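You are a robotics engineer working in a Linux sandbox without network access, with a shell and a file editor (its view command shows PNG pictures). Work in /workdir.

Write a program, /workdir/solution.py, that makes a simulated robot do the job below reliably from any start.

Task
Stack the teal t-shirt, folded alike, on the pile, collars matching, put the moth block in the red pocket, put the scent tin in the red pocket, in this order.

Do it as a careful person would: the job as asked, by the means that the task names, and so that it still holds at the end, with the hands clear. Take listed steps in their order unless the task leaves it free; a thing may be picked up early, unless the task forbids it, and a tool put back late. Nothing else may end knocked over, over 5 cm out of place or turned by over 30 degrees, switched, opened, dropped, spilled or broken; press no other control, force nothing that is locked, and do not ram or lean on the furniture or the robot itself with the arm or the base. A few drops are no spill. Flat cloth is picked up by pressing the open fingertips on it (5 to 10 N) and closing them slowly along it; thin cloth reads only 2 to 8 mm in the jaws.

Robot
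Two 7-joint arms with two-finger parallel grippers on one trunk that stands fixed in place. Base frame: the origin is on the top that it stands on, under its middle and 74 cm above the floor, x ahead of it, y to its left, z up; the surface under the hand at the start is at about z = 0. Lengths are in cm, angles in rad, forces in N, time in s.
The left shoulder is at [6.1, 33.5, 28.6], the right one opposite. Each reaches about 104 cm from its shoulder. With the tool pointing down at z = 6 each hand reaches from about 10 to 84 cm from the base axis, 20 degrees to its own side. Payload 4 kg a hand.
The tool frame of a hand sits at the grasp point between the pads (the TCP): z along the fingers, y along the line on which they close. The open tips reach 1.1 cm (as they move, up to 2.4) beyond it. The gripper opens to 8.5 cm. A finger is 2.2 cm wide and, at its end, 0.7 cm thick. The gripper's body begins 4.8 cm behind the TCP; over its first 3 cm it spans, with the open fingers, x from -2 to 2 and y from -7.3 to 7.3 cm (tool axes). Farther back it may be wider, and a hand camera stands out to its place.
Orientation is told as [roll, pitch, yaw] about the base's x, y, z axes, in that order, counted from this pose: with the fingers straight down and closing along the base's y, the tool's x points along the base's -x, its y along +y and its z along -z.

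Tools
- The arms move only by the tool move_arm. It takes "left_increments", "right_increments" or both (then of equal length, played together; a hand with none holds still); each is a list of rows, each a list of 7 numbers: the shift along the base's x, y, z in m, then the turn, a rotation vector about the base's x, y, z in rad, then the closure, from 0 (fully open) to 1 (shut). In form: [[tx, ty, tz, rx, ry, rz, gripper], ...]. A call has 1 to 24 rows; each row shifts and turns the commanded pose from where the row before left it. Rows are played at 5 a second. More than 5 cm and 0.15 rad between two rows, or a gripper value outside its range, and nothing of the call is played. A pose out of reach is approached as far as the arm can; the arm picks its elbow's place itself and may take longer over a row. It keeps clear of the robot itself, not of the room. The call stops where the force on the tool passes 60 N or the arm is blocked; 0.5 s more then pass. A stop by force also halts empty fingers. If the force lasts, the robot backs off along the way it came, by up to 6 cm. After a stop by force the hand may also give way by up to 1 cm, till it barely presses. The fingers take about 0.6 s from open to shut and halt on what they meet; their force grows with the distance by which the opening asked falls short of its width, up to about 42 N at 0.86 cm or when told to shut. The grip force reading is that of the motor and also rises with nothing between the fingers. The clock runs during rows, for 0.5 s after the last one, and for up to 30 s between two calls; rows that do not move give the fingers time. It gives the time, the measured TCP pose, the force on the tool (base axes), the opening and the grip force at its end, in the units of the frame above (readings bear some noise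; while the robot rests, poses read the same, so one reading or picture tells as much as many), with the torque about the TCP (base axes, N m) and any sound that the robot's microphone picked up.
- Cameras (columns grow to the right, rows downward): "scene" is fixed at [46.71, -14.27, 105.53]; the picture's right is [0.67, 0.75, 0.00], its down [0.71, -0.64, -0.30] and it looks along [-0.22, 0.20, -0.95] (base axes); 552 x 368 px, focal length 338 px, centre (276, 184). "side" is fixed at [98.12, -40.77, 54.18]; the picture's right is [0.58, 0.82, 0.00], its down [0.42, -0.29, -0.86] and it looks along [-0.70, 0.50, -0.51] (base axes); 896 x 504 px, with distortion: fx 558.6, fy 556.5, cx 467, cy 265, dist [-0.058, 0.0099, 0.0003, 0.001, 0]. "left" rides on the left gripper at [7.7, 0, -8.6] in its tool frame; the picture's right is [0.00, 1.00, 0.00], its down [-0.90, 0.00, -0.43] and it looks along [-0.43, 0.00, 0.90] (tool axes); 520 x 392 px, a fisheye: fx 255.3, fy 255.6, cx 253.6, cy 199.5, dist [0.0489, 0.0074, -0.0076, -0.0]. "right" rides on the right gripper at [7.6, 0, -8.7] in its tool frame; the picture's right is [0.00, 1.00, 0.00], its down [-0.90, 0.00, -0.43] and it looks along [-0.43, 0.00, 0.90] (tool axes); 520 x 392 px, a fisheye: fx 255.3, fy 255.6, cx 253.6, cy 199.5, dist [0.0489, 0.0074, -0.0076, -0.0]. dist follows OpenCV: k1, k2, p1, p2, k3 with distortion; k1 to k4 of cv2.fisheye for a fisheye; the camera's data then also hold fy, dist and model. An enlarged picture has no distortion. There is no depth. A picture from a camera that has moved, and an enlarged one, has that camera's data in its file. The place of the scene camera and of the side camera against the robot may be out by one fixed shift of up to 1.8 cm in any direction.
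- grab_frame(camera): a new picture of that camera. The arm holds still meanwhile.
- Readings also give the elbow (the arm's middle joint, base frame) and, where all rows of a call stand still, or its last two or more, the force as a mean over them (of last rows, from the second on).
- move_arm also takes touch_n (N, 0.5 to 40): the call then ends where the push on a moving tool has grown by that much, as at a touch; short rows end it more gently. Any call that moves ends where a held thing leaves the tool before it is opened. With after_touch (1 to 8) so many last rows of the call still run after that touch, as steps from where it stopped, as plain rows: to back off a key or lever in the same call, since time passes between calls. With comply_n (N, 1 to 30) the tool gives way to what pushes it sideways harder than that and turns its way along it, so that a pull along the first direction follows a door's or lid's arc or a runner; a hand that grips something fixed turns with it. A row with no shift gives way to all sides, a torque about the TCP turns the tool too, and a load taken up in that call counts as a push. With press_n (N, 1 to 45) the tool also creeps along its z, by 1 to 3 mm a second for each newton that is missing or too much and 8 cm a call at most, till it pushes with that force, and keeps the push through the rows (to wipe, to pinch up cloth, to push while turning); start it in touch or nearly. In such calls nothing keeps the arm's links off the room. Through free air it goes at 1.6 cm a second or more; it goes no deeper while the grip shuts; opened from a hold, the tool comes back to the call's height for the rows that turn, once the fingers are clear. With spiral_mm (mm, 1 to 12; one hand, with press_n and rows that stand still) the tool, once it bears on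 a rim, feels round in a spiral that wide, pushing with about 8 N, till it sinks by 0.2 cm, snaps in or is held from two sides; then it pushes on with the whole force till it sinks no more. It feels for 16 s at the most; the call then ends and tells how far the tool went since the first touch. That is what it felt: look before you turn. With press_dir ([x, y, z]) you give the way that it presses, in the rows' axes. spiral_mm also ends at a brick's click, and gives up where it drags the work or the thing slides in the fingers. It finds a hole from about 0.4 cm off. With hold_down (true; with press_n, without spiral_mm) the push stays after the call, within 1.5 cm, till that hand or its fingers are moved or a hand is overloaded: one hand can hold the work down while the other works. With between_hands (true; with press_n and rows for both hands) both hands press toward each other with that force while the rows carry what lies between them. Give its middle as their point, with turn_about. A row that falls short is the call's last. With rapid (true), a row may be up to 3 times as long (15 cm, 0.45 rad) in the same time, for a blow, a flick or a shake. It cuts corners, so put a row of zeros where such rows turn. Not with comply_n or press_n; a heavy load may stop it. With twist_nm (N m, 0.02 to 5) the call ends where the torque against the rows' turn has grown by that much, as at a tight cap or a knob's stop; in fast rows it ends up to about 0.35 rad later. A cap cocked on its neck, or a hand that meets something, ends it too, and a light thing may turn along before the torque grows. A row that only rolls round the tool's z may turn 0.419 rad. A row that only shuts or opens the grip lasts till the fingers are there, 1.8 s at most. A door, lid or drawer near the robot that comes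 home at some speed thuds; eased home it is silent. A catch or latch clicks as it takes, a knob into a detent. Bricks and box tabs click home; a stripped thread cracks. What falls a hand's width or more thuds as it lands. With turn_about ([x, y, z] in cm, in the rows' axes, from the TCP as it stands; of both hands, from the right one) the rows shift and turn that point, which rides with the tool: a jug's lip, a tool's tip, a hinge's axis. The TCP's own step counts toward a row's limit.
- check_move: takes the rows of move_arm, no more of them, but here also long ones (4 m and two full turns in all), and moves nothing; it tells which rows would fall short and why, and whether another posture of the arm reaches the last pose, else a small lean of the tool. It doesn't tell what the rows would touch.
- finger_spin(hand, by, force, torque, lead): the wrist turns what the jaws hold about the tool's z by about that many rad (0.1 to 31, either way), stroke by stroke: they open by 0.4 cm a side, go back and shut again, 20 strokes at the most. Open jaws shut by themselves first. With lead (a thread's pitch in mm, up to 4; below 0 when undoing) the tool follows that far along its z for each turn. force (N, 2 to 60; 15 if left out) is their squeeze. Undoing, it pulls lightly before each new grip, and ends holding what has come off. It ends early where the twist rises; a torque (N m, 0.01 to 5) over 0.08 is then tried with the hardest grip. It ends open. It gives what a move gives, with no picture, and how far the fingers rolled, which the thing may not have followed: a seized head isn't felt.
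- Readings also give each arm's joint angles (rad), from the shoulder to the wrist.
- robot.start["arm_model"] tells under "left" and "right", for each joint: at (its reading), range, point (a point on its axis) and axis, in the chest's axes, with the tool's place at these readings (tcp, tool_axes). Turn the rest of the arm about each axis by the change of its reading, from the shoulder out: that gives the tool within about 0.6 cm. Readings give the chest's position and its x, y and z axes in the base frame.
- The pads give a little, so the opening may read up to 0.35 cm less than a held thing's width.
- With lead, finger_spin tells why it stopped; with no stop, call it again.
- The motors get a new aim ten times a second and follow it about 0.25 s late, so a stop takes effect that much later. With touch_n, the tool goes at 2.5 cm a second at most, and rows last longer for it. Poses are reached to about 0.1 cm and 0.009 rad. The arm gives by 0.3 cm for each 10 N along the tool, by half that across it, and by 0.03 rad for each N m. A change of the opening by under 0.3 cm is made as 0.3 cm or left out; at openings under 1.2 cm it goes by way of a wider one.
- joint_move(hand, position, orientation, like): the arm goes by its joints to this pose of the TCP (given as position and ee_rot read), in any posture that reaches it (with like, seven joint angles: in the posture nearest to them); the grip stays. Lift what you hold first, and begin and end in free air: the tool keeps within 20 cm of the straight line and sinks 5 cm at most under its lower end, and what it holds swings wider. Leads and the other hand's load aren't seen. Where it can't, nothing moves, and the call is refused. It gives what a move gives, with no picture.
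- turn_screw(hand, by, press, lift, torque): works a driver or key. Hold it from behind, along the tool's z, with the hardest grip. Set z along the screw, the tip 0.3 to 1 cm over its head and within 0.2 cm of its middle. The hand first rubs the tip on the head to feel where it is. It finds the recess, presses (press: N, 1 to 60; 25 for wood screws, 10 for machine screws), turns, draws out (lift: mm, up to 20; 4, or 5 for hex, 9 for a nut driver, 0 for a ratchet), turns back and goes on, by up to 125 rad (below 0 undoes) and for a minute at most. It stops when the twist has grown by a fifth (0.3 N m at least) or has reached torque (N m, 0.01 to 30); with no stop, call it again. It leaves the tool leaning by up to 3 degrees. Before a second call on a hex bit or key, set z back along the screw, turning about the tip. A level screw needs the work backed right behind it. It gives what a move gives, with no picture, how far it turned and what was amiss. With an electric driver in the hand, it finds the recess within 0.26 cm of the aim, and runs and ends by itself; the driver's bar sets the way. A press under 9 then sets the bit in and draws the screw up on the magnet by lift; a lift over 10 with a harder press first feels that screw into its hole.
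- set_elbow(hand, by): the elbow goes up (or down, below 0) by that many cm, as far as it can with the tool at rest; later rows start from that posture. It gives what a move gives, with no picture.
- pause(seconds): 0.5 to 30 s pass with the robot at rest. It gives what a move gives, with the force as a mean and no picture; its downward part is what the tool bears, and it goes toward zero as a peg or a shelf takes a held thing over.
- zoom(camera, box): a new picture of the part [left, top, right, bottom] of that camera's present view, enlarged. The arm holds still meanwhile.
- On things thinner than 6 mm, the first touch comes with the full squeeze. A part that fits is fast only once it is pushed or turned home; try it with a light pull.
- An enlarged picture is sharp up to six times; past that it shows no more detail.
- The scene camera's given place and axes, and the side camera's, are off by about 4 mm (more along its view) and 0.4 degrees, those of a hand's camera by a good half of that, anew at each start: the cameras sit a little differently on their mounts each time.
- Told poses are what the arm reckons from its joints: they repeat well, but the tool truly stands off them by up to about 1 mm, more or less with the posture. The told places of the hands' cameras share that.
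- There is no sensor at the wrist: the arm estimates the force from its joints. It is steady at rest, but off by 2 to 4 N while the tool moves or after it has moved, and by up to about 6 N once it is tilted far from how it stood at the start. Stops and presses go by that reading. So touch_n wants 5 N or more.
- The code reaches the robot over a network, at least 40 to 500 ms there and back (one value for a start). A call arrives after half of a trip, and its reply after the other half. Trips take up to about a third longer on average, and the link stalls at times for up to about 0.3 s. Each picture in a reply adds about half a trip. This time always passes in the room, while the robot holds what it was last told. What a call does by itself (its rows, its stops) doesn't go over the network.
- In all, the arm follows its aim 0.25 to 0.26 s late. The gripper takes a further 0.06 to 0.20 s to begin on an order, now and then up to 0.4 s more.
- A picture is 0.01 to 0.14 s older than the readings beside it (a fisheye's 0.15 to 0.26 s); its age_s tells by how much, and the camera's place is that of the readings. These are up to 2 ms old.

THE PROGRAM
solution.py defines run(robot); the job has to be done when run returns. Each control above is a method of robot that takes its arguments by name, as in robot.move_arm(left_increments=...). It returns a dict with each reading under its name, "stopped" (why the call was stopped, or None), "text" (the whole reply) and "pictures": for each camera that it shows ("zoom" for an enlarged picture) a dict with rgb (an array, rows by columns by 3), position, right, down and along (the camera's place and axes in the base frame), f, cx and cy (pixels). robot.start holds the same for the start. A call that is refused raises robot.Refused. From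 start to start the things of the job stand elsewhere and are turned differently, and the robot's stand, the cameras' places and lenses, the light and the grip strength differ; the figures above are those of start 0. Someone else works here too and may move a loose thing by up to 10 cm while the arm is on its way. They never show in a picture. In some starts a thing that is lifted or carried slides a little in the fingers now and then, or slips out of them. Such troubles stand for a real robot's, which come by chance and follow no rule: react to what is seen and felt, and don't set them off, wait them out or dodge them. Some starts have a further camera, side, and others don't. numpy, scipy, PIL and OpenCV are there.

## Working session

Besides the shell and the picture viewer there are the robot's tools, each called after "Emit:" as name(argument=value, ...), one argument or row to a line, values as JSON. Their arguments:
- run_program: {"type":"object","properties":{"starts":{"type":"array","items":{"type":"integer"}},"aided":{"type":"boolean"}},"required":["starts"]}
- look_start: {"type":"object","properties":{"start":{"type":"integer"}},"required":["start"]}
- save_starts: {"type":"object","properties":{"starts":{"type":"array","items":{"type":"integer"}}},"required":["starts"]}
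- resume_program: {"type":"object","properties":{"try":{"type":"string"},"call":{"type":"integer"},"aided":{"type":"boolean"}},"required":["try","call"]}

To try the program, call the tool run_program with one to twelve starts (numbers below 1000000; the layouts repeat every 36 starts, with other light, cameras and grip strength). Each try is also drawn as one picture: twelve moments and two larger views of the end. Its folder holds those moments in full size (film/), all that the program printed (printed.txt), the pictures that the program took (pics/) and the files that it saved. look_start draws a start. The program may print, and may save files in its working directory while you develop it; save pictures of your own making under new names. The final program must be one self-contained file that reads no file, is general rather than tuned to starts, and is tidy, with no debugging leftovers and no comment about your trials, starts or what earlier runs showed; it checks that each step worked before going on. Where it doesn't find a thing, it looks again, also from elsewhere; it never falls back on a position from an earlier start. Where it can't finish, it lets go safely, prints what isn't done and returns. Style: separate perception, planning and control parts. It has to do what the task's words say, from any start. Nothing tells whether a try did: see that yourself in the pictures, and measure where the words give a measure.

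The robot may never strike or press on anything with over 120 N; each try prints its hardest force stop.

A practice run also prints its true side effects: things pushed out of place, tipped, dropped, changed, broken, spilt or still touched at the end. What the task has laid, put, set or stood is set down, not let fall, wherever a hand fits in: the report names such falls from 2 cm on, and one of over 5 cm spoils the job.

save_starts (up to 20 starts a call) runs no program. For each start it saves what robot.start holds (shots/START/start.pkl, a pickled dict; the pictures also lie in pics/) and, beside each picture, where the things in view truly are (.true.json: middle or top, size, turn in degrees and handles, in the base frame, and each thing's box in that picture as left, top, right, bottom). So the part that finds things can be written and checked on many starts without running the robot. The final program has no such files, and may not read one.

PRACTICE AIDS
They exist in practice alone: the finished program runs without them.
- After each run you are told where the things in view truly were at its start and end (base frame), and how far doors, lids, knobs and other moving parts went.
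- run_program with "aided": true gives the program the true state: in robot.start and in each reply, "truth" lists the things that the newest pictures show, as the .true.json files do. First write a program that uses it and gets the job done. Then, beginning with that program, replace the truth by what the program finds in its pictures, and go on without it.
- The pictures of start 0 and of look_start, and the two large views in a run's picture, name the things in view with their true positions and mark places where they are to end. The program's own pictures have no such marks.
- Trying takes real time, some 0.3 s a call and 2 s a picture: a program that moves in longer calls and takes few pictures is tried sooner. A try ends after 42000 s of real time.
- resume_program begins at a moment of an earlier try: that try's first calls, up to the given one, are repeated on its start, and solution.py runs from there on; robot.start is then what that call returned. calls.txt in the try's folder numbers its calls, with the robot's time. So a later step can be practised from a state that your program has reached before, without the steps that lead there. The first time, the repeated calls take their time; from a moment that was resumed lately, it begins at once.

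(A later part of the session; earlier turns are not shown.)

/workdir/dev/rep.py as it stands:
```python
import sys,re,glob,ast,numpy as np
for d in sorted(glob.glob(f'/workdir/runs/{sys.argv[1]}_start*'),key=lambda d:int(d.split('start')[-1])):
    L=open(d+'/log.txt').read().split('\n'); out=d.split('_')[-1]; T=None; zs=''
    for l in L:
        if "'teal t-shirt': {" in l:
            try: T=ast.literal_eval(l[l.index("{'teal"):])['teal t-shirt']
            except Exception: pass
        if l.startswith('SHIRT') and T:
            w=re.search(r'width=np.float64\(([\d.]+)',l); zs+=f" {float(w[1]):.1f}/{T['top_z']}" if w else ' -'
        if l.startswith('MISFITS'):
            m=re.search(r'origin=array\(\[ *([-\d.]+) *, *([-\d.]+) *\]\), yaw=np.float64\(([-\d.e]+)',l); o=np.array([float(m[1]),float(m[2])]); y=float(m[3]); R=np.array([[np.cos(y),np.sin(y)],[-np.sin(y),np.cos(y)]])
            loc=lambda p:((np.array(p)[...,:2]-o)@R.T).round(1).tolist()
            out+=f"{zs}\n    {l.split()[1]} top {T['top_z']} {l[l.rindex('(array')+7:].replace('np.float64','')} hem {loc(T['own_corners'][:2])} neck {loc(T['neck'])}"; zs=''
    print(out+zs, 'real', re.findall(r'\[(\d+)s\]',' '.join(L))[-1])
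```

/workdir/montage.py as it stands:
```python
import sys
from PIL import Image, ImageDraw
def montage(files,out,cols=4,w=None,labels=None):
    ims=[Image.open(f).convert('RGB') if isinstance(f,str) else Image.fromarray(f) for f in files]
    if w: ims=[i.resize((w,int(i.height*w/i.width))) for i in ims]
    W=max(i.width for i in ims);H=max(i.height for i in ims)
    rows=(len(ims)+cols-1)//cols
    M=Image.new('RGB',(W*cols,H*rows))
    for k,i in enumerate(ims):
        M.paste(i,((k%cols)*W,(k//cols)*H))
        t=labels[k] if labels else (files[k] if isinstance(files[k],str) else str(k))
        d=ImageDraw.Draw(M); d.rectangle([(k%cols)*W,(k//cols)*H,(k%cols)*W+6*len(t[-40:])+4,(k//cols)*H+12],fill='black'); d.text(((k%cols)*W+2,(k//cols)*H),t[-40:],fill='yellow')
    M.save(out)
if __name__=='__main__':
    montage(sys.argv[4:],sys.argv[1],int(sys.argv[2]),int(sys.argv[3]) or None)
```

Emit:
run_program(
  starts=[0,1,3,5,7,9,10,11,12,15,16,18],
  aided=true,
)

```text
start 0: the program ran to its end; ended at 447 s after 199 calls; force stops 0; side effects: duck tee is still touched; picture: runs/007_start0/film.png
truly, at the start (base frame, cm): teal t-shirt middle [43.9, 45.5, 3.2], its own corners (two of the hem, then the upper outer ends) [[45.9, 53.2, 0.1], [44.4, 46.1, 0.1], [32.9, 43.9, 0.1], [52.9, 48.4, 0.1]], the middle of its top edge [39.1, 38.3, 0.5], 20% lying open; moth block middle [25.6, -16.8, 1.5], turned -180.0 degrees; red pocket top [51.9, -8.9, 0.6], turned 91.0 degrees; scent tin middle [25.6, -7.8, 1.6], turned -180.0 degrees; long dish middle [25.6, -12.3, 0.6], turned -180.0 degrees; linen tray middle [52.1, -20.4, 1.6], turned 91.0 degrees; folded orange t-shirt middle [52.2, -24.1, 3.7], turned 92.0 degrees; folded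 blue t-shirt middle [51.9, -23.7, 1.6], turned 90.0 degrees
truly, at the end (base frame, cm): teal t-shirt middle [47.5, 22.3, 1.8], its own corners (two of the hem, then the upper outer ends) [[53.5, 11.7, 0.2], [34.6, 9.1, 0.2], [28.4, 26.5, 3.4], [62.9, 25.0, 3.3]], the middle of its top edge [50.8, 22.6, 2.0], 42% lying open; moth block middle [25.6, -16.8, 1.5], turned -180.0 degrees; red pocket top [51.9, -8.9, 0.6], turned 91.0 degrees; scent tin middle [25.6, -7.8, 1.6], turned -180.0 degrees; long dish middle [25.6, -12.3, 0.6], turned -180.0 degrees
Folding the t-shirt again: its edges do not match those of the pile.
~~~~~~~~^^^^^^^^^^^^^^^^^^^^^^^^^^^^^^^^^^^^^^^^^^^^^^^^^^^^^^^^^^^^^^^^^^^^^^^^^^^^^
  File "solution.py", line 828, in follow
    self.reading = self.robot.move_arm(
                   ~~~~~~~~~~~~~~~~~~~^
        **{f'{hand}_increments': rows[hand][first:first + 24] for hand in rows}, **options)
        ^^^^^^^^^^^^^^^^^^^^^^^^^^^^^^^^^^^^^^^^^^^^^^^^^^^^^^^^^^^^^^^^^^^^^^^^^^^^^^^^^^^
  File "solution.py", line 1270, in call
    if t - s.t0 > TUNE.get('cap', 5200): raise RuntimeError('time cap')
                                         ^^^^^^^^^^^^^^^^^^^^^^^^^^^^^^
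RuntimeError: time cap

start 1: the program ran to its end; ended at 480 s after 219 calls; force stops 0; side effects: duck tee is still touched; picture: runs/007_start1/film.png
truly, at the start (base frame, cm): teal t-shirt middle [50.7, 38.8, 3.2], its own corners (two of the hem, then the upper outer ends) [[47.5, 46.0, 0.1], [50.8, 39.5, 0.1], [43.1, 30.7, 0.1], [56.0, 46.6, 0.1]], the middle of its top edge [51.4, 30.1, 0.5], 21% lying open; moth block middle [26.9, -29.7, 1.5], turned -80.0 degrees; red pocket top [54.7, -17.9, 0.6], turned 76.0 degrees; scent tin middle [18.1, -31.2, 1.6], turned -80.0 degrees; folded orange t-shirt middle [50.9, -32.7, 3.7], turned 76.0 degrees; linen tray middle [51.8, -29.0, 1.6], turned 76.0 degrees; folded blue t-shirt middle [51.0, -31.8, 1.6], turned 75.0 degrees; long dish middle [22.5, -30.5, 0.6], turned -80.0 degrees
truly, at the end (base frame, cm): teal t-shirt middle [43.3, 12.1, 0.9], its own corners (two of the hem, then the upper outer ends) [[62.2, 21.8, 0.4], [56.5, 1.7, 0.7], [29.5, 2.6, 0.9], [37.3, 7.6, 1.7]], the middle of its top edge [27.8, 20.9, 0.5], 55% lying open; moth block middle [26.9, -29.7, 1.5], turned -80.0 degrees; red pocket top [54.7, -17.9, 0.6], turned 76.0 degrees; scent tin middle [18.1, -31.2, 1.6], turned -80.0 degrees; linen tray middle [51.8, -29.0, 1.6], turned 76.0 degrees; folded blue t-shirt middle [51.0, -31.8, 1.6], turned 75.0 degrees; folded orange t-shirt middle [50.9, -32.6, 3.7], turned 76.0 degrees; long dish middle [22.5, -30.5, 0.6], turned -80.0 degrees
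Folding the t-shirt again: it is not square.
Trying again: the shirt seems to have been moved.
e 870, in carry
    self.follow(*stops, **options)
    ~~~~~~~~~~~^^^^^^^^^^^^^^^^^^^
  File "solution.py", line 828, in follow
    self.reading = self.robot.move_arm(
                   ~~~~~~~~~~~~~~~~~~~^
        **{f'{hand}_increments': rows[hand][first:first + 24] for hand in rows}, **options)
        ^^^^^^^^^^^^^^^^^^^^^^^^^^^^^^^^^^^^^^^^^^^^^^^^^^^^^^^^^^^^^^^^^^^^^^^^^^^^^^^^^^^
  File "solution.py", line 1270, in call
    if t - s.t0 > TUNE.get('cap', 5200): raise RuntimeError('time cap')
                                         ^^^^^^^^^^^^^^^^^^^^^^^^^^^^^^
RuntimeError: time cap

start 3: the program ran to its end; ended at 330 s after 164 calls; force stops 0; side effects: none; picture: runs/007_start3/film.png
truly, at the start (base frame, cm): teal t-shirt middle [47.1, 30.6, 3.2], its own corners (two of the hem, then the upper outer ends) [[44.8, 38.3, 0.1], [47.3, 31.4, 0.1], [38.6, 23.6, 0.1], [53.3, 37.8, 0.1]], the middle of its top edge [46.8, 22.0, 0.5], 21% lying open; moth block middle [21.4, -38.2, 1.5], turned 15.0 degrees; red pocket top [55.6, -22.8, 0.6], turned 89.0 degrees; scent tin middle [23.7, -46.9, 1.6], turned 15.0 degrees; long dish middle [22.6, -42.6, 0.6], turned 15.0 degrees
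truly, at the end (base frame, cm): teal t-shirt middle [56.1, -37.6, 6.0], its own corners (two of the hem, then the upper outer ends) [[47.5, -40.7, 5.5], [48.3, -36.6, 4.9], [55.6, -30.9, 6.2], [54.0, -44.1, 5.7]], the middle of its top edge [45.1, -35.0, 4.9], 28% lying open; moth block middle [58.5, -22.2, 1.7], turned 89.0 degrees; red pocket top [55.6, -22.8, 0.6], turned 89.0 degrees; scent tin middle [58.4, -22.4, 4.0], turned 141.0 degrees; folded orange t-shirt middle [55.4, -38.1, 3.7], turned 89.0 degrees; linen tray middle [55.4, -34.3, 1.6], turned 89.0 degrees; folded blue t-shirt middle [55.2, -37.5, 1.6], turned 88.0 degrees; long dish middle [22.6, -42.6, 0.6], turned 15.0 degrees
Trying again: the moth block was not found.
Trying again: the scent tin did not get into the pocket.
Done.

start 5: the program ran to its end; ended at 294 s after 143 calls; force stops 0; side effects: none; picture: runs/007_start5/film.png
truly, at the start (base frame, cm): teal t-shirt middle [52.2, 41.8, 3.2], its own corners (two of the hem, then the upper outer ends) [[50.1, 49.5, 0.1], [52.4, 42.5, 0.1], [43.4, 35.0, 0.1], [58.6, 48.7, 0.1]], the middle of its top edge [51.6, 33.1, 0.5], 20% lying open; moth block middle [31.8, -34.8, 1.5], turned -173.0 degrees; red pocket top [52.4, -23.8, 0.6], turned 91.0 degrees; scent tin middle [30.6, -25.9, 1.6], turned -173.0 degrees; long dish middle [31.2, -30.3, 0.6], turned -173.0 degrees; linen tray middle [52.7, -35.3, 1.6], turned 91.0 degrees; folded orange t-shirt middle [52.8, -39.1, 3.7], turned 92.0 degrees; folded blue t-shirt middle [52.5, -38.7, 1.6], turned 91.0 degrees
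truly, at the end (base frame, cm): teal t-shirt middle [53.1, -40.1, 6.1], its own corners (two of the hem, then the upper outer ends) [[46.8, -42.7, 5.1], [47.5, -38.5, 5.5], [50.6, -32.6, 5.9], [49.7, -44.5, 7.1]], the middle of its top edge [40.7, -39.1, 3.8], 29% lying open; moth block middle [55.4, -23.9, 1.7], turned -89.0 degrees; red pocket top [52.4, -23.8, 0.6], turned 91.0 degrees; scent tin middle [46.4, -24.0, 1.8], turned -99.0 degrees; folded orange t-shirt middle [52.8, -39.1, 3.7], turned 92.0 degrees; linen tray middle [52.7, -35.3, 1.6], turned 91.0 degrees; folded blue t-shirt middle [52.5, -38.7, 1.6], turned 91.0 degrees; long dish middle [31.2, -30.3, 0.6], turned -173.0 degrees
Done.

start 7: the program ran to its end; ended at 317 s after 142 calls; force stops 0; side effects: none; picture: runs/007_start7/film.png
truly, at the start (base frame, cm): teal t-shirt middle [43.1, 36.7, 3.2], its own corners (two of the hem, then the upper outer ends) [[42.7, 44.6, 0.1], [43.5, 37.4, 0.1], [33.2, 31.8, 0.1], [50.9, 42.2, 0.1]], the middle of its top edge [40.8, 28.3, 0.5], 21% lying open; moth block middle [16.7, -18.7, 1.5], turned 79.0 degrees; red pocket top [49.2, -22.7, 0.6], turned 97.0 degrees; scent tin middle [25.6, -20.4, 1.6], turned 79.0 degrees; folded orange t-shirt middle [51.2, -37.9, 3.7], turned 98.0 degrees; linen tray middle [50.7, -34.1, 1.6], turned 97.0 degrees; folded blue t-shirt middle [50.7, -37.9, 1.6], turned 96.0 degrees; long dish middle [21.2, -19.6, 0.6], turned 79.0 degrees
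truly, at the end (base frame, cm): teal t-shirt middle [51.9, -37.8, 6.0], its own corners (two of the hem, then the upper outer ends) [[45.3, -47.1, 5.2], [43.7, -35.6, 5.2], [50.4, -31.6, 5.9], [50.1, -43.3, 5.3]], the middle of its top edge [39.8, -37.2, 4.9], 31% lying open; moth block middle [52.2, -22.5, 1.7], turned 96.0 degrees; red pocket top [49.2, -22.7, 0.6], turned 97.0 degrees; scent tin middle [43.2, -23.4, 1.8], turned 143.0 degrees; folded orange t-shirt middle [51.2, -37.9, 3.7], turned 98.0 degrees; linen tray middle [50.7, -34.1, 1.6], turned 97.0 degrees; folded blue t-shirt middle [50.7, -37.9, 1.6], turned 96.0 degrees; long dish middle [21.2, -19.6, 0.6], turned 79.0 degrees
Done.

start 9: the program ran to its end; ended at 331 s after 139 calls; force stops 0; side effects: none; picture: runs/007_start9/film.png
truly, at the start (base frame, cm): teal t-shirt middle [35.9, 39.0, 3.2], its own corners (two of the hem, then the upper outer ends) [[36.4, 46.9, 0.1], [36.3, 39.6, 0.1], [25.5, 35.3, 0.1], [44.2, 43.5, 0.1]], the middle of its top edge [32.6, 31.0, 0.5], 21% lying open; moth block middle [7.5, -12.6, 1.5], turned 70.0 degrees; red pocket top [40.3, -18.4, 0.6], turned 95.0 degrees; scent tin middle [15.9, -15.7, 1.6], turned 70.0 degrees; linen tray middle [41.3, -29.8, 1.6], turned 95.0 degrees; folded orange t-shirt middle [41.7, -33.6, 3.7], turned 96.0 degrees; folded blue t-shirt middle [41.3, -33.5, 1.6], turned 95.0 degrees
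truly, at the end (base frame, cm): teal t-shirt middle [43.0, -32.3, 6.0], its own corners (two of the hem, then the upper outer ends) [[36.1, -36.7, 4.9], [34.9, -27.6, 5.1], [39.2, -26.3, 6.0], [41.1, -39.5, 5.9]], the middle of its top edge [30.1, -32.2, 4.9], 31% lying open; moth block middle [43.4, -18.2, 1.7], turned 95.0 degrees; red pocket top [40.3, -18.4, 0.6], turned 95.0 degrees; scent tin middle [34.4, -19.0, 1.8], turned 105.0 degrees; folded orange t-shirt middle [41.7, -33.6, 3.7], turned 96.0 degrees; linen tray middle [41.3, -29.8, 1.6], turned 95.0 degrees; folded blue t-shirt middle [41.3, -33.5, 1.6], turned 95.0 degrees; long dish middle [11.7, -14.2, 0.6], turned 70.0 degrees
Done.

start 10: the program ran to its end; ended at 309 s after 143 calls; force stops 0; side effects: none; picture: runs/007_start10/film.png
truly, at the start (base frame, cm): teal t-shirt middle [48.8, 49.9, 3.2], its own corners (two of the hem, then the upper outer ends) [[50.9, 57.6, 0.1], [49.3, 50.4, 0.1], [37.8, 48.4, 0.1], [57.8, 52.6, 0.1]], the middle of its top edge [43.9, 42.7, 0.5], 21% lying open; moth block middle [17.5, -14.0, 1.5], turned 125.0 degrees; red pocket top [48.3, -12.7, 0.6], turned 96.0 degrees; scent tin middle [24.9, -8.9, 1.6], turned 125.0 degrees; long dish middle [21.2, -11.4, 0.6], turned 125.0 degrees; linen tray middle [49.5, -24.1, 1.6], turned 96.0 degrees; folded orange t-shirt middle [49.9, -27.9, 3.7], turned 96.0 degrees
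truly, at the end (base frame, cm): teal t-shirt middle [50.2, -27.9, 5.9], its own corners (two of the hem, then the upper outer ends) [[44.2, -40.2, 5.2], [43.0, -23.7, 5.9], [46.8, -22.2, 6.5], [51.2, -36.3, 6.6]], the middle of its top edge [37.8, -28.5, 3.9], 31% lying open; moth block middle [51.5, -12.9, 1.7], turned 95.0 degrees; red pocket top [48.3, -12.7, 0.6], turned 96.0 degrees; scent tin middle [42.4, -13.7, 1.8], turned 168.0 degrees; folded orange t-shirt middle [49.9, -27.9, 3.7], turned 96.0 degrees; linen tray middle [49.5, -24.1, 1.6], turned 96.0 degrees; folded blue t-shirt middle [49.4, -27.8, 1.6], turned 95.0 degrees; long dish middle [21.2, -11.4, 0.6], turned 125.0 degrees
Done.

start 11: the program ran to its end; ended at 309 s after 143 calls; force stops 0; side effects: none; picture: runs/007_start11/film.png
truly, at the start (base frame, cm): teal t-shirt middle [48.3, 28.5, 3.2], its own corners (two of the hem, then the upper outer ends) [[47.3, 36.4, 0.1], [48.6, 29.2, 0.1], [38.9, 22.8, 0.1], [55.6, 34.6, 0.1]], the middle of its top edge [46.8, 20.0, 0.5], 20% lying open; moth block middle [24.3, -25.2, 1.5], turned -39.0 degrees; red pocket top [52.2, -30.2, 0.6], turned 92.0 degrees; scent tin middle [18.6, -32.2, 1.6], turned -39.0 degrees; folded orange t-shirt middle [52.7, -45.4, 3.7], turned 92.0 degrees; linen tray middle [52.6, -41.7, 1.6], turned 92.0 degrees; folded blue t-shirt middle [52.3, -45.1, 1.6], turned 91.0 degrees; long dish middle [21.4, -28.7, 0.6], turned -39.0 degrees
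truly, at the end (base frame, cm): teal t-shirt middle [53.3, -46.2, 5.9], its own corners (two of the hem, then the upper outer ends) [[45.1, -53.3, 5.1], [46.3, -43.8, 5.9], [50.0, -36.8, 6.0], [52.0, -53.3, 6.5]], the middle of its top edge [41.7, -46.7, 4.9], 30% lying open; moth block middle [55.4, -30.4, 1.7], turned 92.0 degrees; red pocket top [52.2, -30.2, 0.6], turned 92.0 degrees; scent tin middle [46.4, -30.8, 1.8], turned 47.0 degrees; folded orange t-shirt middle [52.7, -45.4, 3.7], turned 92.0 degrees; linen tray middle [52.6, -41.7, 1.6], turned 92.0 degrees; folded blue t-shirt middle [52.3, -45.1, 1.6], turned 91.0 degrees; long dish middle [21.4, -28.7, 0.6], turned -39.0 degrees
Done.

start 12: the program ran to its end; ended at 303 s after 147 calls; force stops 0; side effects: none; picture: runs/007_start12/film.png
truly, at the start (base frame, cm): teal t-shirt middle [39.1, 41.1, 3.2], its own corners (two of the hem, then the upper outer ends) [[40.1, 48.9, 0.1], [39.6, 41.7, 0.1], [28.5, 38.0, 0.1], [47.7, 45.1, 0.1]], the middle of its top edge [35.4, 33.2, 0.5], 21% lying open; moth block middle [20.5, -38.0, 1.5], turned 130.0 degrees; red pocket top [51.3, -25.7, 0.6], turned 93.0 degrees; scent tin middle [27.4, -32.2, 1.6], turned 130.0 degrees; folded orange t-shirt middle [52.1, -40.9, 3.7], turned 94.0 degrees; linen tray middle [51.9, -37.2, 1.6], turned 93.0 degrees; folded blue t-shirt middle [51.7, -40.7, 1.6], turned 92.0 degrees; long dish middle [24.0, -35.1, 0.6], turned 130.0 degrees
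truly, at the end (base frame, cm): teal t-shirt middle [52.3, -41.1, 6.0], its own corners (two of the hem, then the upper outer ends) [[45.4, -45.5, 5.8], [46.2, -39.9, 5.8], [49.5, -33.2, 5.2], [51.1, -45.5, 5.7]], the middle of its top edge [40.0, -40.3, 4.0], 30% lying open; moth block middle [54.0, -25.0, 1.7], turned -87.0 degrees; red pocket top [51.3, -25.7, 0.6], turned 93.0 degrees; scent tin middle [45.0, -25.3, 1.8], turned -142.0 degrees; folded orange t-shirt middle [52.1, -40.9, 3.7], turned 94.0 degrees; linen tray middle [51.9, -37.2, 1.6], turned 93.0 degrees; folded blue t-shirt middle [51.7, -40.7, 1.6], turned 92.0 degrees; long dish middle [24.0, -35.1, 0.6], turned 130.0 degrees
Done.

start 15: the program ran to its end; ended at 296 s after 146 calls; force stops 0; side effects: none; picture: runs/007_start15/film.png
truly, at the start (base frame, cm): teal t-shirt middle [52.5, 31.3, 3.2], its own corners (two of the hem, then the upper outer ends) [[50.6, 39.0, 0.1], [52.7, 32.0, 0.1], [43.6, 24.7, 0.1], [59.0, 38.1, 0.1]], the middle of its top edge [51.7, 22.6, 0.5], 20% lying open; moth block middle [22.7, -26.7, 1.5], turned -11.0 degrees; red pocket top [55.4, -22.4, 0.6], turned 84.0 degrees; scent tin middle [21.0, -35.6, 1.6], turned -11.0 degrees; folded orange t-shirt middle [53.8, -37.6, 3.7], turned 84.0 degrees; linen tray middle [54.2, -33.8, 1.6], turned 84.0 degrees; folded blue t-shirt middle [53.7, -36.6, 1.6], turned 83.0 degrees; long dish middle [21.9, -31.1, 0.6], turned -11.0 degrees
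truly, at the end (base frame, cm): teal t-shirt middle [54.1, -36.7, 5.9], its own corners (two of the hem, then the upper outer ends) [[48.6, -34.8, 5.7], [49.4, -28.4, 5.3], [52.9, -29.3, 6.4], [47.5, -42.9, 5.0]], the middle of its top edge [42.3, -36.4, 4.8], 30% lying open; moth block middle [58.8, -22.9, 1.7], turned 83.0 degrees; red pocket top [55.4, -22.4, 0.6], turned 84.0 degrees; scent tin middle [49.8, -22.0, 1.8], turned 81.0 degrees; folded orange t-shirt middle [53.8, -37.6, 3.7], turned 84.0 degrees; linen tray middle [54.2, -33.8, 1.6], turned 84.0 degrees; folded blue t-shirt middle [53.7, -36.6, 1.6], turned 83.0 degrees; long dish middle [21.9, -31.1, 0.6], turned -11.0 degrees
Done.

start 16: the program ran to its end; ended at 612 s after 269 calls; force stops 0; side effects: none; picture: runs/007_start16/film.png
truly, at the start (base frame, cm): teal t-shirt middle [29.7, 40.8, 3.2], its own corners (two of the hem, then the upper outer ends) [[26.5, 48.1, 0.1], [29.8, 41.6, 0.1], [22.1, 32.8, 0.1], [35.0, 48.7, 0.1]], the middle of its top edge [30.4, 32.2, 0.5], 21% lying open; moth block middle [16.0, -9.7, 1.5], turned -17.0 degrees; red pocket top [40.9, -16.8, 0.6], turned 100.0 degrees; scent tin middle [13.4, -18.3, 1.6], turned -17.0 degrees; linen tray middle [42.9, -28.1, 1.6], turned 100.0 degrees; folded orange t-shirt middle [43.6, -31.8, 3.7], turned 101.0 degrees; folded blue t-shirt middle [43.2, -31.9, 1.6], turned 100.0 degrees; long dish middle [14.7, -14.0, 0.6], turned -17.0 degrees
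truly, at the end (base frame, cm): teal t-shirt middle [36.1, 25.2, 0.6], its own corners (two of the hem, then the upper outer ends) [[19.3, 9.8, 1.4], [11.3, 23.2, 0.2], [35.2, 41.7, 0.6], [45.9, 27.0, 1.9]], the middle of its top edge [53.9, 34.0, 0.2], 70% lying open; moth block middle [16.0, -9.7, 1.5], turned -17.0 degrees; red pocket top [40.9, -16.8, 0.6], turned 100.0 degrees; scent tin middle [13.4, -18.3, 1.6], turned -17.0 degrees; long dish middle [14.7, -14.0, 0.6], turned -17.0 degrees
Trying again: the hands did not get to the cloth.
Trying again: the hands did not get to the cloth.
Trying again: the hands did not get to the cloth.
Trying again: the hands did not get to the cloth.
Trying again: the hands did not get to the cloth.
Trying again: the hands did not get to the cloth.
Trying again: the hands did not get to the cloth.
Trying again: the hands did not get to the cloth.
Trying again: the hands did not get to the cloth.
Trying again: the hands did not get to the cloth.
Trying again: the hands did not get to the cloth.
Trying again: the hands did not get to the cloth.
Trying again: the hands did not get to the cloth.
Trying again: the hands did not get to the cloth.
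Trying again: the hands did not get to the cloth.
Trying again: the hands did not get to the cloth.
Trying again: the hands did not get to the cloth.
Stopped: the t-shirt could not be folded neatly. Not done: stacking the teal t-shirt on the pile; putting the moth block in the red pocket; putting the scent tin in the red pocket.

start 18: the program ran to its end; ended at 477 s after 216 calls; force stops 0; side effects: duck tee is still touched; picture: runs/007_start18/film.png
truly, at the start (base frame, cm): teal t-shirt middle [51.6, 32.0, 3.2], its own corners (two of the hem, then the upper outer ends) [[54.3, 39.4, 0.1], [52.2, 32.5, 0.1], [40.6, 31.3, 0.1], [60.9, 34.0, 0.1]], the middle of its top edge [46.2, 25.2, 0.5], 21% lying open; moth block middle [25.5, -34.7, 1.5], turned -6.0 degrees; red pocket top [47.6, -33.4, 0.6], turned 109.0 degrees; scent tin middle [24.6, -43.6, 1.6], turned -6.0 degrees; linen tray middle [51.3, -44.3, 1.6], turned 109.0 degrees; folded orange t-shirt middle [52.5, -47.8, 3.7], turned 109.0 degrees; folded blue t-shirt middle [52.1, -47.6, 1.6], turned 108.0 degrees; long dish middle [25.1, -39.1, 0.6], turned -6.0 degrees
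truly, at the end (base frame, cm): teal t-shirt middle [43.2, 14.7, 0.7], its own corners (two of the hem, then the upper outer ends) [[67.6, 18.3, 0.9], [62.3, 6.6, 0.1], [29.6, -0.4, 0.2], [37.1, 8.8, 2.0]], the middle of its top edge [25.6, 19.0, 2.1], 62% lying open; moth block middle [25.5, -34.7, 1.5], turned -6.0 degrees; red pocket top [47.6, -33.4, 0.6], turned 109.0 degrees; scent tin middle [24.6, -43.6, 1.6], turned -6.0 degrees; boat leaflet middle [44.2, 22.6, -22.2], turned 90.0 degrees; marking chalk middle [50.3, -4.7, -22.9], turned 90.0 degrees; tin lid middle [43.8, -8.2, -23.5], turned 90.0 degrees
Trying again: redo on purpose.
ess_n=TUNE['press'])
    ~~~~~~~~~~~^^^^^^^^^^^^^^^^^^^^^^^^^^^^^^^^^^^^^^^^^^^^^^^^^
  File "solution.py", line 828, in follow
    self.reading = self.robot.move_arm(
                   ~~~~~~~~~~~~~~~~~~~^
        **{f'{hand}_increments': rows[hand][first:first + 24] for hand in rows}, **options)
        ^^^^^^^^^^^^^^^^^^^^^^^^^^^^^^^^^^^^^^^^^^^^^^^^^^^^^^^^^^^^^^^^^^^^^^^^^^^^^^^^^^^
  File "solution.py", line 1270, in call
    if t - s.t0 > TUNE.get('cap', 5200): raise RuntimeError('time cap')
                                         ^^^^^^^^^^^^^^^^^^^^^^^^^^^^^^
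RuntimeError: time cap
```

```bash
cd /workdir && python3 dev/rep.py 007 | cut -c1-250; for s in 0 1 3 5 7 9 10 11 12 15 18; do grep MISFITS runs/007_start$s/log.txt | sed 's/Frame.*width=np.float64([0-9.]*))//' | cut -c1-200 | sed "s/^/$s /"; done; python3 montage.py tmp/m.png 4 450 $(for s in 0 1 3 5 7 9 10 11 12 15 18; do echo runs/007_start$s/patted_zoom.png; done); python3 montage.py tmp/m2.png 4 450 $(for s in 0 1 3 5 7 9 10 11 12 15 18; do echo runs/007_start$s/patted_low_zoom.png; done)
```

```text
start0 - - 31.6/2.9 24.2/3.3 17.6/4.3
    stacked top 8.5 [-0.5,  0.8,  2.9,  0.5]), 467, 'its edges do not match those of the pile') hem [[-3.5, -9.5], [-6.2, 6.4]] neck [-10.8, 2.8]
    patted top 7.8 [-0.5,  1. ,  2.7,  0.6]), 472, 'its edges do not match those of the pile') hem [[-3.5, -9.5], [-6.3, 6.6]] neck [-11.0, 2.8] - - - - real 5243
start1 - - 31.8/3.2 23.8/3.2 16.6/4.9
    stacked top 9.2 [-0.2, -0.5,  1.6, -0.4]), 364, 'it is not square') hem [[-7.2, -7.3], [-7.3, 3.2]] neck [-11.1, 1.9]
    patted top 8.2 [-0.1, -0.4,  1.6, -0.2]), 371, 'it is not square') hem [[-7.3, -7.3], [-7.4, 3.2]] neck [-11.6, 1.6] - - - - - real 5216
start3 - - 31.7/3.0 24.7/3.0 16.4/5.2
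    stacked top 8.6 [-1.1, -0.5, -1.2, -0.5]), 343, None) hem [[-7.7, -3.3], [-6.9, 0.8]] neck [-9.5, 2.6]
    patted top 7.7 [-0.9, -0.4, -1.1, -0.2]), 353, None) hem [[-7.8, -3.4], [-7.1, 0.8]] neck [-10.3, 2.3] real 3039
start5 - - 31.5/3.1 23.7/3.1 16.5/5.4
    stacked top 9.3 [ 0.1, -1. ,  0.4, -1. ]), 372, None) hem [[-6.2, -2.7], [-4.7, 0.9]] neck [-12.1, 0.7]
    patted top 8.3 [ 0.6, -0.9,  0.5, -1. ]), 377, None) hem [[-6.3, -3.0], [-5.5, 1.2]] neck [-12.3, 0.7] real 3177
start7 - - 31.7/3.3 24.7/3.3 16.7/4.4
    stacked top 9.2 [-1.1, -0.3,  1.2,  0.1]), 384, None) hem [[-6.8, -8.3], [-7.3, 2.9]] neck [-10.6, 1.8]
    patted top 8.0 [-0.4, -0.1,  1.2,  0.2]), 400, None) hem [[-7.2, -8.6], [-7.4, 2.9]] neck [-11.4, 1.9] real 3157
start9 - - 31.8/3.2 24.2/3.2 16.1/4.2
    stacked top 9.7 [-0.3,  0.8, -0.7,  0.7]), 390, None) hem [[-6.3, -2.8], [-6.4, 6.4]] neck [-11.5, 2.3]
    patted top 8.0 [-0.1,  0.9, -0.7,  0.6]), 399, None) hem [[-6.3, -2.7], [-6.6, 6.4]] neck [-11.8, 2.3] real 3342
start10 - - 31.2/3.4 24.0/3.8 16.6/4.0
    stacked top 9.9 [-0.1, -0.6,  1.1,  0.1]), 394, None) hem [[-7.3, -11.7], [-6.9, 4.7]] neck [-12.4, 0.3]
    patted top 8.3 [-0.1, -0.6,  1.2,  0. ]), 393, None) hem [[-7.3, -11.7], [-6.9, 4.8]] neck [-12.6, 0.5] real 3205
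start11 - - 31.8/3.1 23.3/3.2 17.0/4.2
    stacked top 8.3 [-0.8, -0.4,  0.8, -0.1]), 389, None) hem [[-8.1, -7.3], [-6.8, 1.9]] neck [-11.1, -0.7]
    patted top 8.0 [-0.7, -0. ,  0.9,  0.1]), 396, None) hem [[-8.2, -7.5], [-6.7, 2.0]] neck [-11.4, -0.8] real 3206
start12 - - 31.5/3.0 24.4/3.0 16.6/5.0
    stacked top 9.0 [ 0.4, -1. ,  0.2, -0. ]), 382, None) hem [[-6.8, -4.5], [-5.7, 0.9]] neck [-11.9, 0.9]
    patted top 8.1 [ 0. , -0.9,  0.2,  0.1]), 388, None) hem [[-7.0, -4.4], [-5.9, 1.2]] neck [-12.2, 1.1] real 3266
start15 - - 31.7/3.4 23.3/3.5 17.1/3.9
    stacked top 8.8 [-0.1,  0. , -0.1,  1.5]), 388, None) hem [[-5.8, 2.1], [-5.8, 8.6]] neck [-11.7, -0.1]
    patted top 7.8 [ 0.1,  0.2, -0.1,  1.3]), 400, None) hem [[-6.0, 2.2], [-5.9, 8.6]] neck [-12.1, -0.1] real 3133
start16 - - 31.6/3.6 23.4/3.6 23.4/3.6 23.5/3.4 23.4/3.4 23.5/3.4 23.5/3.4 23.4/3.4 23.4/3.4 23.4/3.3 23.4/3.3 23.4/3.3 23.5/3.3 23.4/3.3 23.4/3.3 23.4/3.3 23.4/3.3 23.5/3.2 real 3575
start18 - - 31.4/2.9 24.4/2.9 16.9/5.3
    stacked top 8.5 [-0.6,  1.1,  3.1,  0.3]), 436, 'its edges do not match those of the pile') hem [[-3.5, -13.1], [-5.7, 3.5]] neck [-10.6, 1.4]
    patted top 8.0 [-0.4,  1.1,  3.2,  0.3]), 441, 'its edges do not match those of the pile') hem [[-3.5, -13.1], [-5.8, 3.6]] neck [-11.1, 1.3] - - - - - real 5218
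0 MISFITS stacked  (array([-0.5,  0.8,  2.9,  0.5]), 467, 'its edges do not match those of the pile')
0 MISFITS patted  (array([-0.5,  1. ,  2.7,  0.6]), 472, 'its edges do not match those of the pile')
1 MISFITS stacked  (array([-0.2, -0.5,  1.6, -0.4]), 364, 'it is not square')
1 MISFITS patted  (array([-0.1, -0.4,  1.6, -0.2]), 371, 'it is not square')
3 MISFITS stacked  (array([-1.1, -0.5, -1.2, -0.5]), 343, None)
3 MISFITS patted  (array([-0.9, -0.4, -1.1, -0.2]), 353, None)
5 MISFITS stacked  (array([ 0.1, -1. ,  0.4, -1. ]), 372, None)
5 MISFITS patted  (array([ 0.6, -0.9,  0.5, -1. ]), 377, None)
7 MISFITS stacked  (array([-1.1, -0.3,  1.2,  0.1]), 384, None)
7 MISFITS patted  (array([-0.4, -0.1,  1.2,  0.2]), 400, None)
9 MISFITS stacked  (array([-0.3,  0.8, -0.7,  0.7]), 390, None)
9 MISFITS patted  (array([-0.1,  0.9, -0.7,  0.6]), 399, None)
10 MISFITS stacked  (array([-0.1, -0.6,  1.1,  0.1]), 394, None)
10 MISFITS patted  (array([-0.1, -0.6,  1.2,  0. ]), 393, None)
11 MISFITS stacked  (array([-0.8, -0.4,  0.8, -0.1]), 389, None)
11 MISFITS patted  (array([-0.7, -0. ,  0.9,  0.1]), 396, None)
12 MISFITS stacked  (array([ 0.4, -1. ,  0.2, -0. ]), 382, None)
12 MISFITS patted  (array([ 0. , -0.9,  0.2,  0.1]), 388, None)
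15 MISFITS stacked  (array([-0.1,  0. , -0.1,  1.5]), 388, None)
15 MISFITS patted  (array([ 0.1,  0.2, -0.1,  1.3]), 400, None)
18 MISFITS stacked  (array([-0.6,  1.1,  3.1,  0.3]), 436, 'its edges do not match those of the pile')
18 MISFITS patted  (array([-0.4,  1.1,  3.2,  0.3]), 441, 'its edges do not match those of the pile')
```

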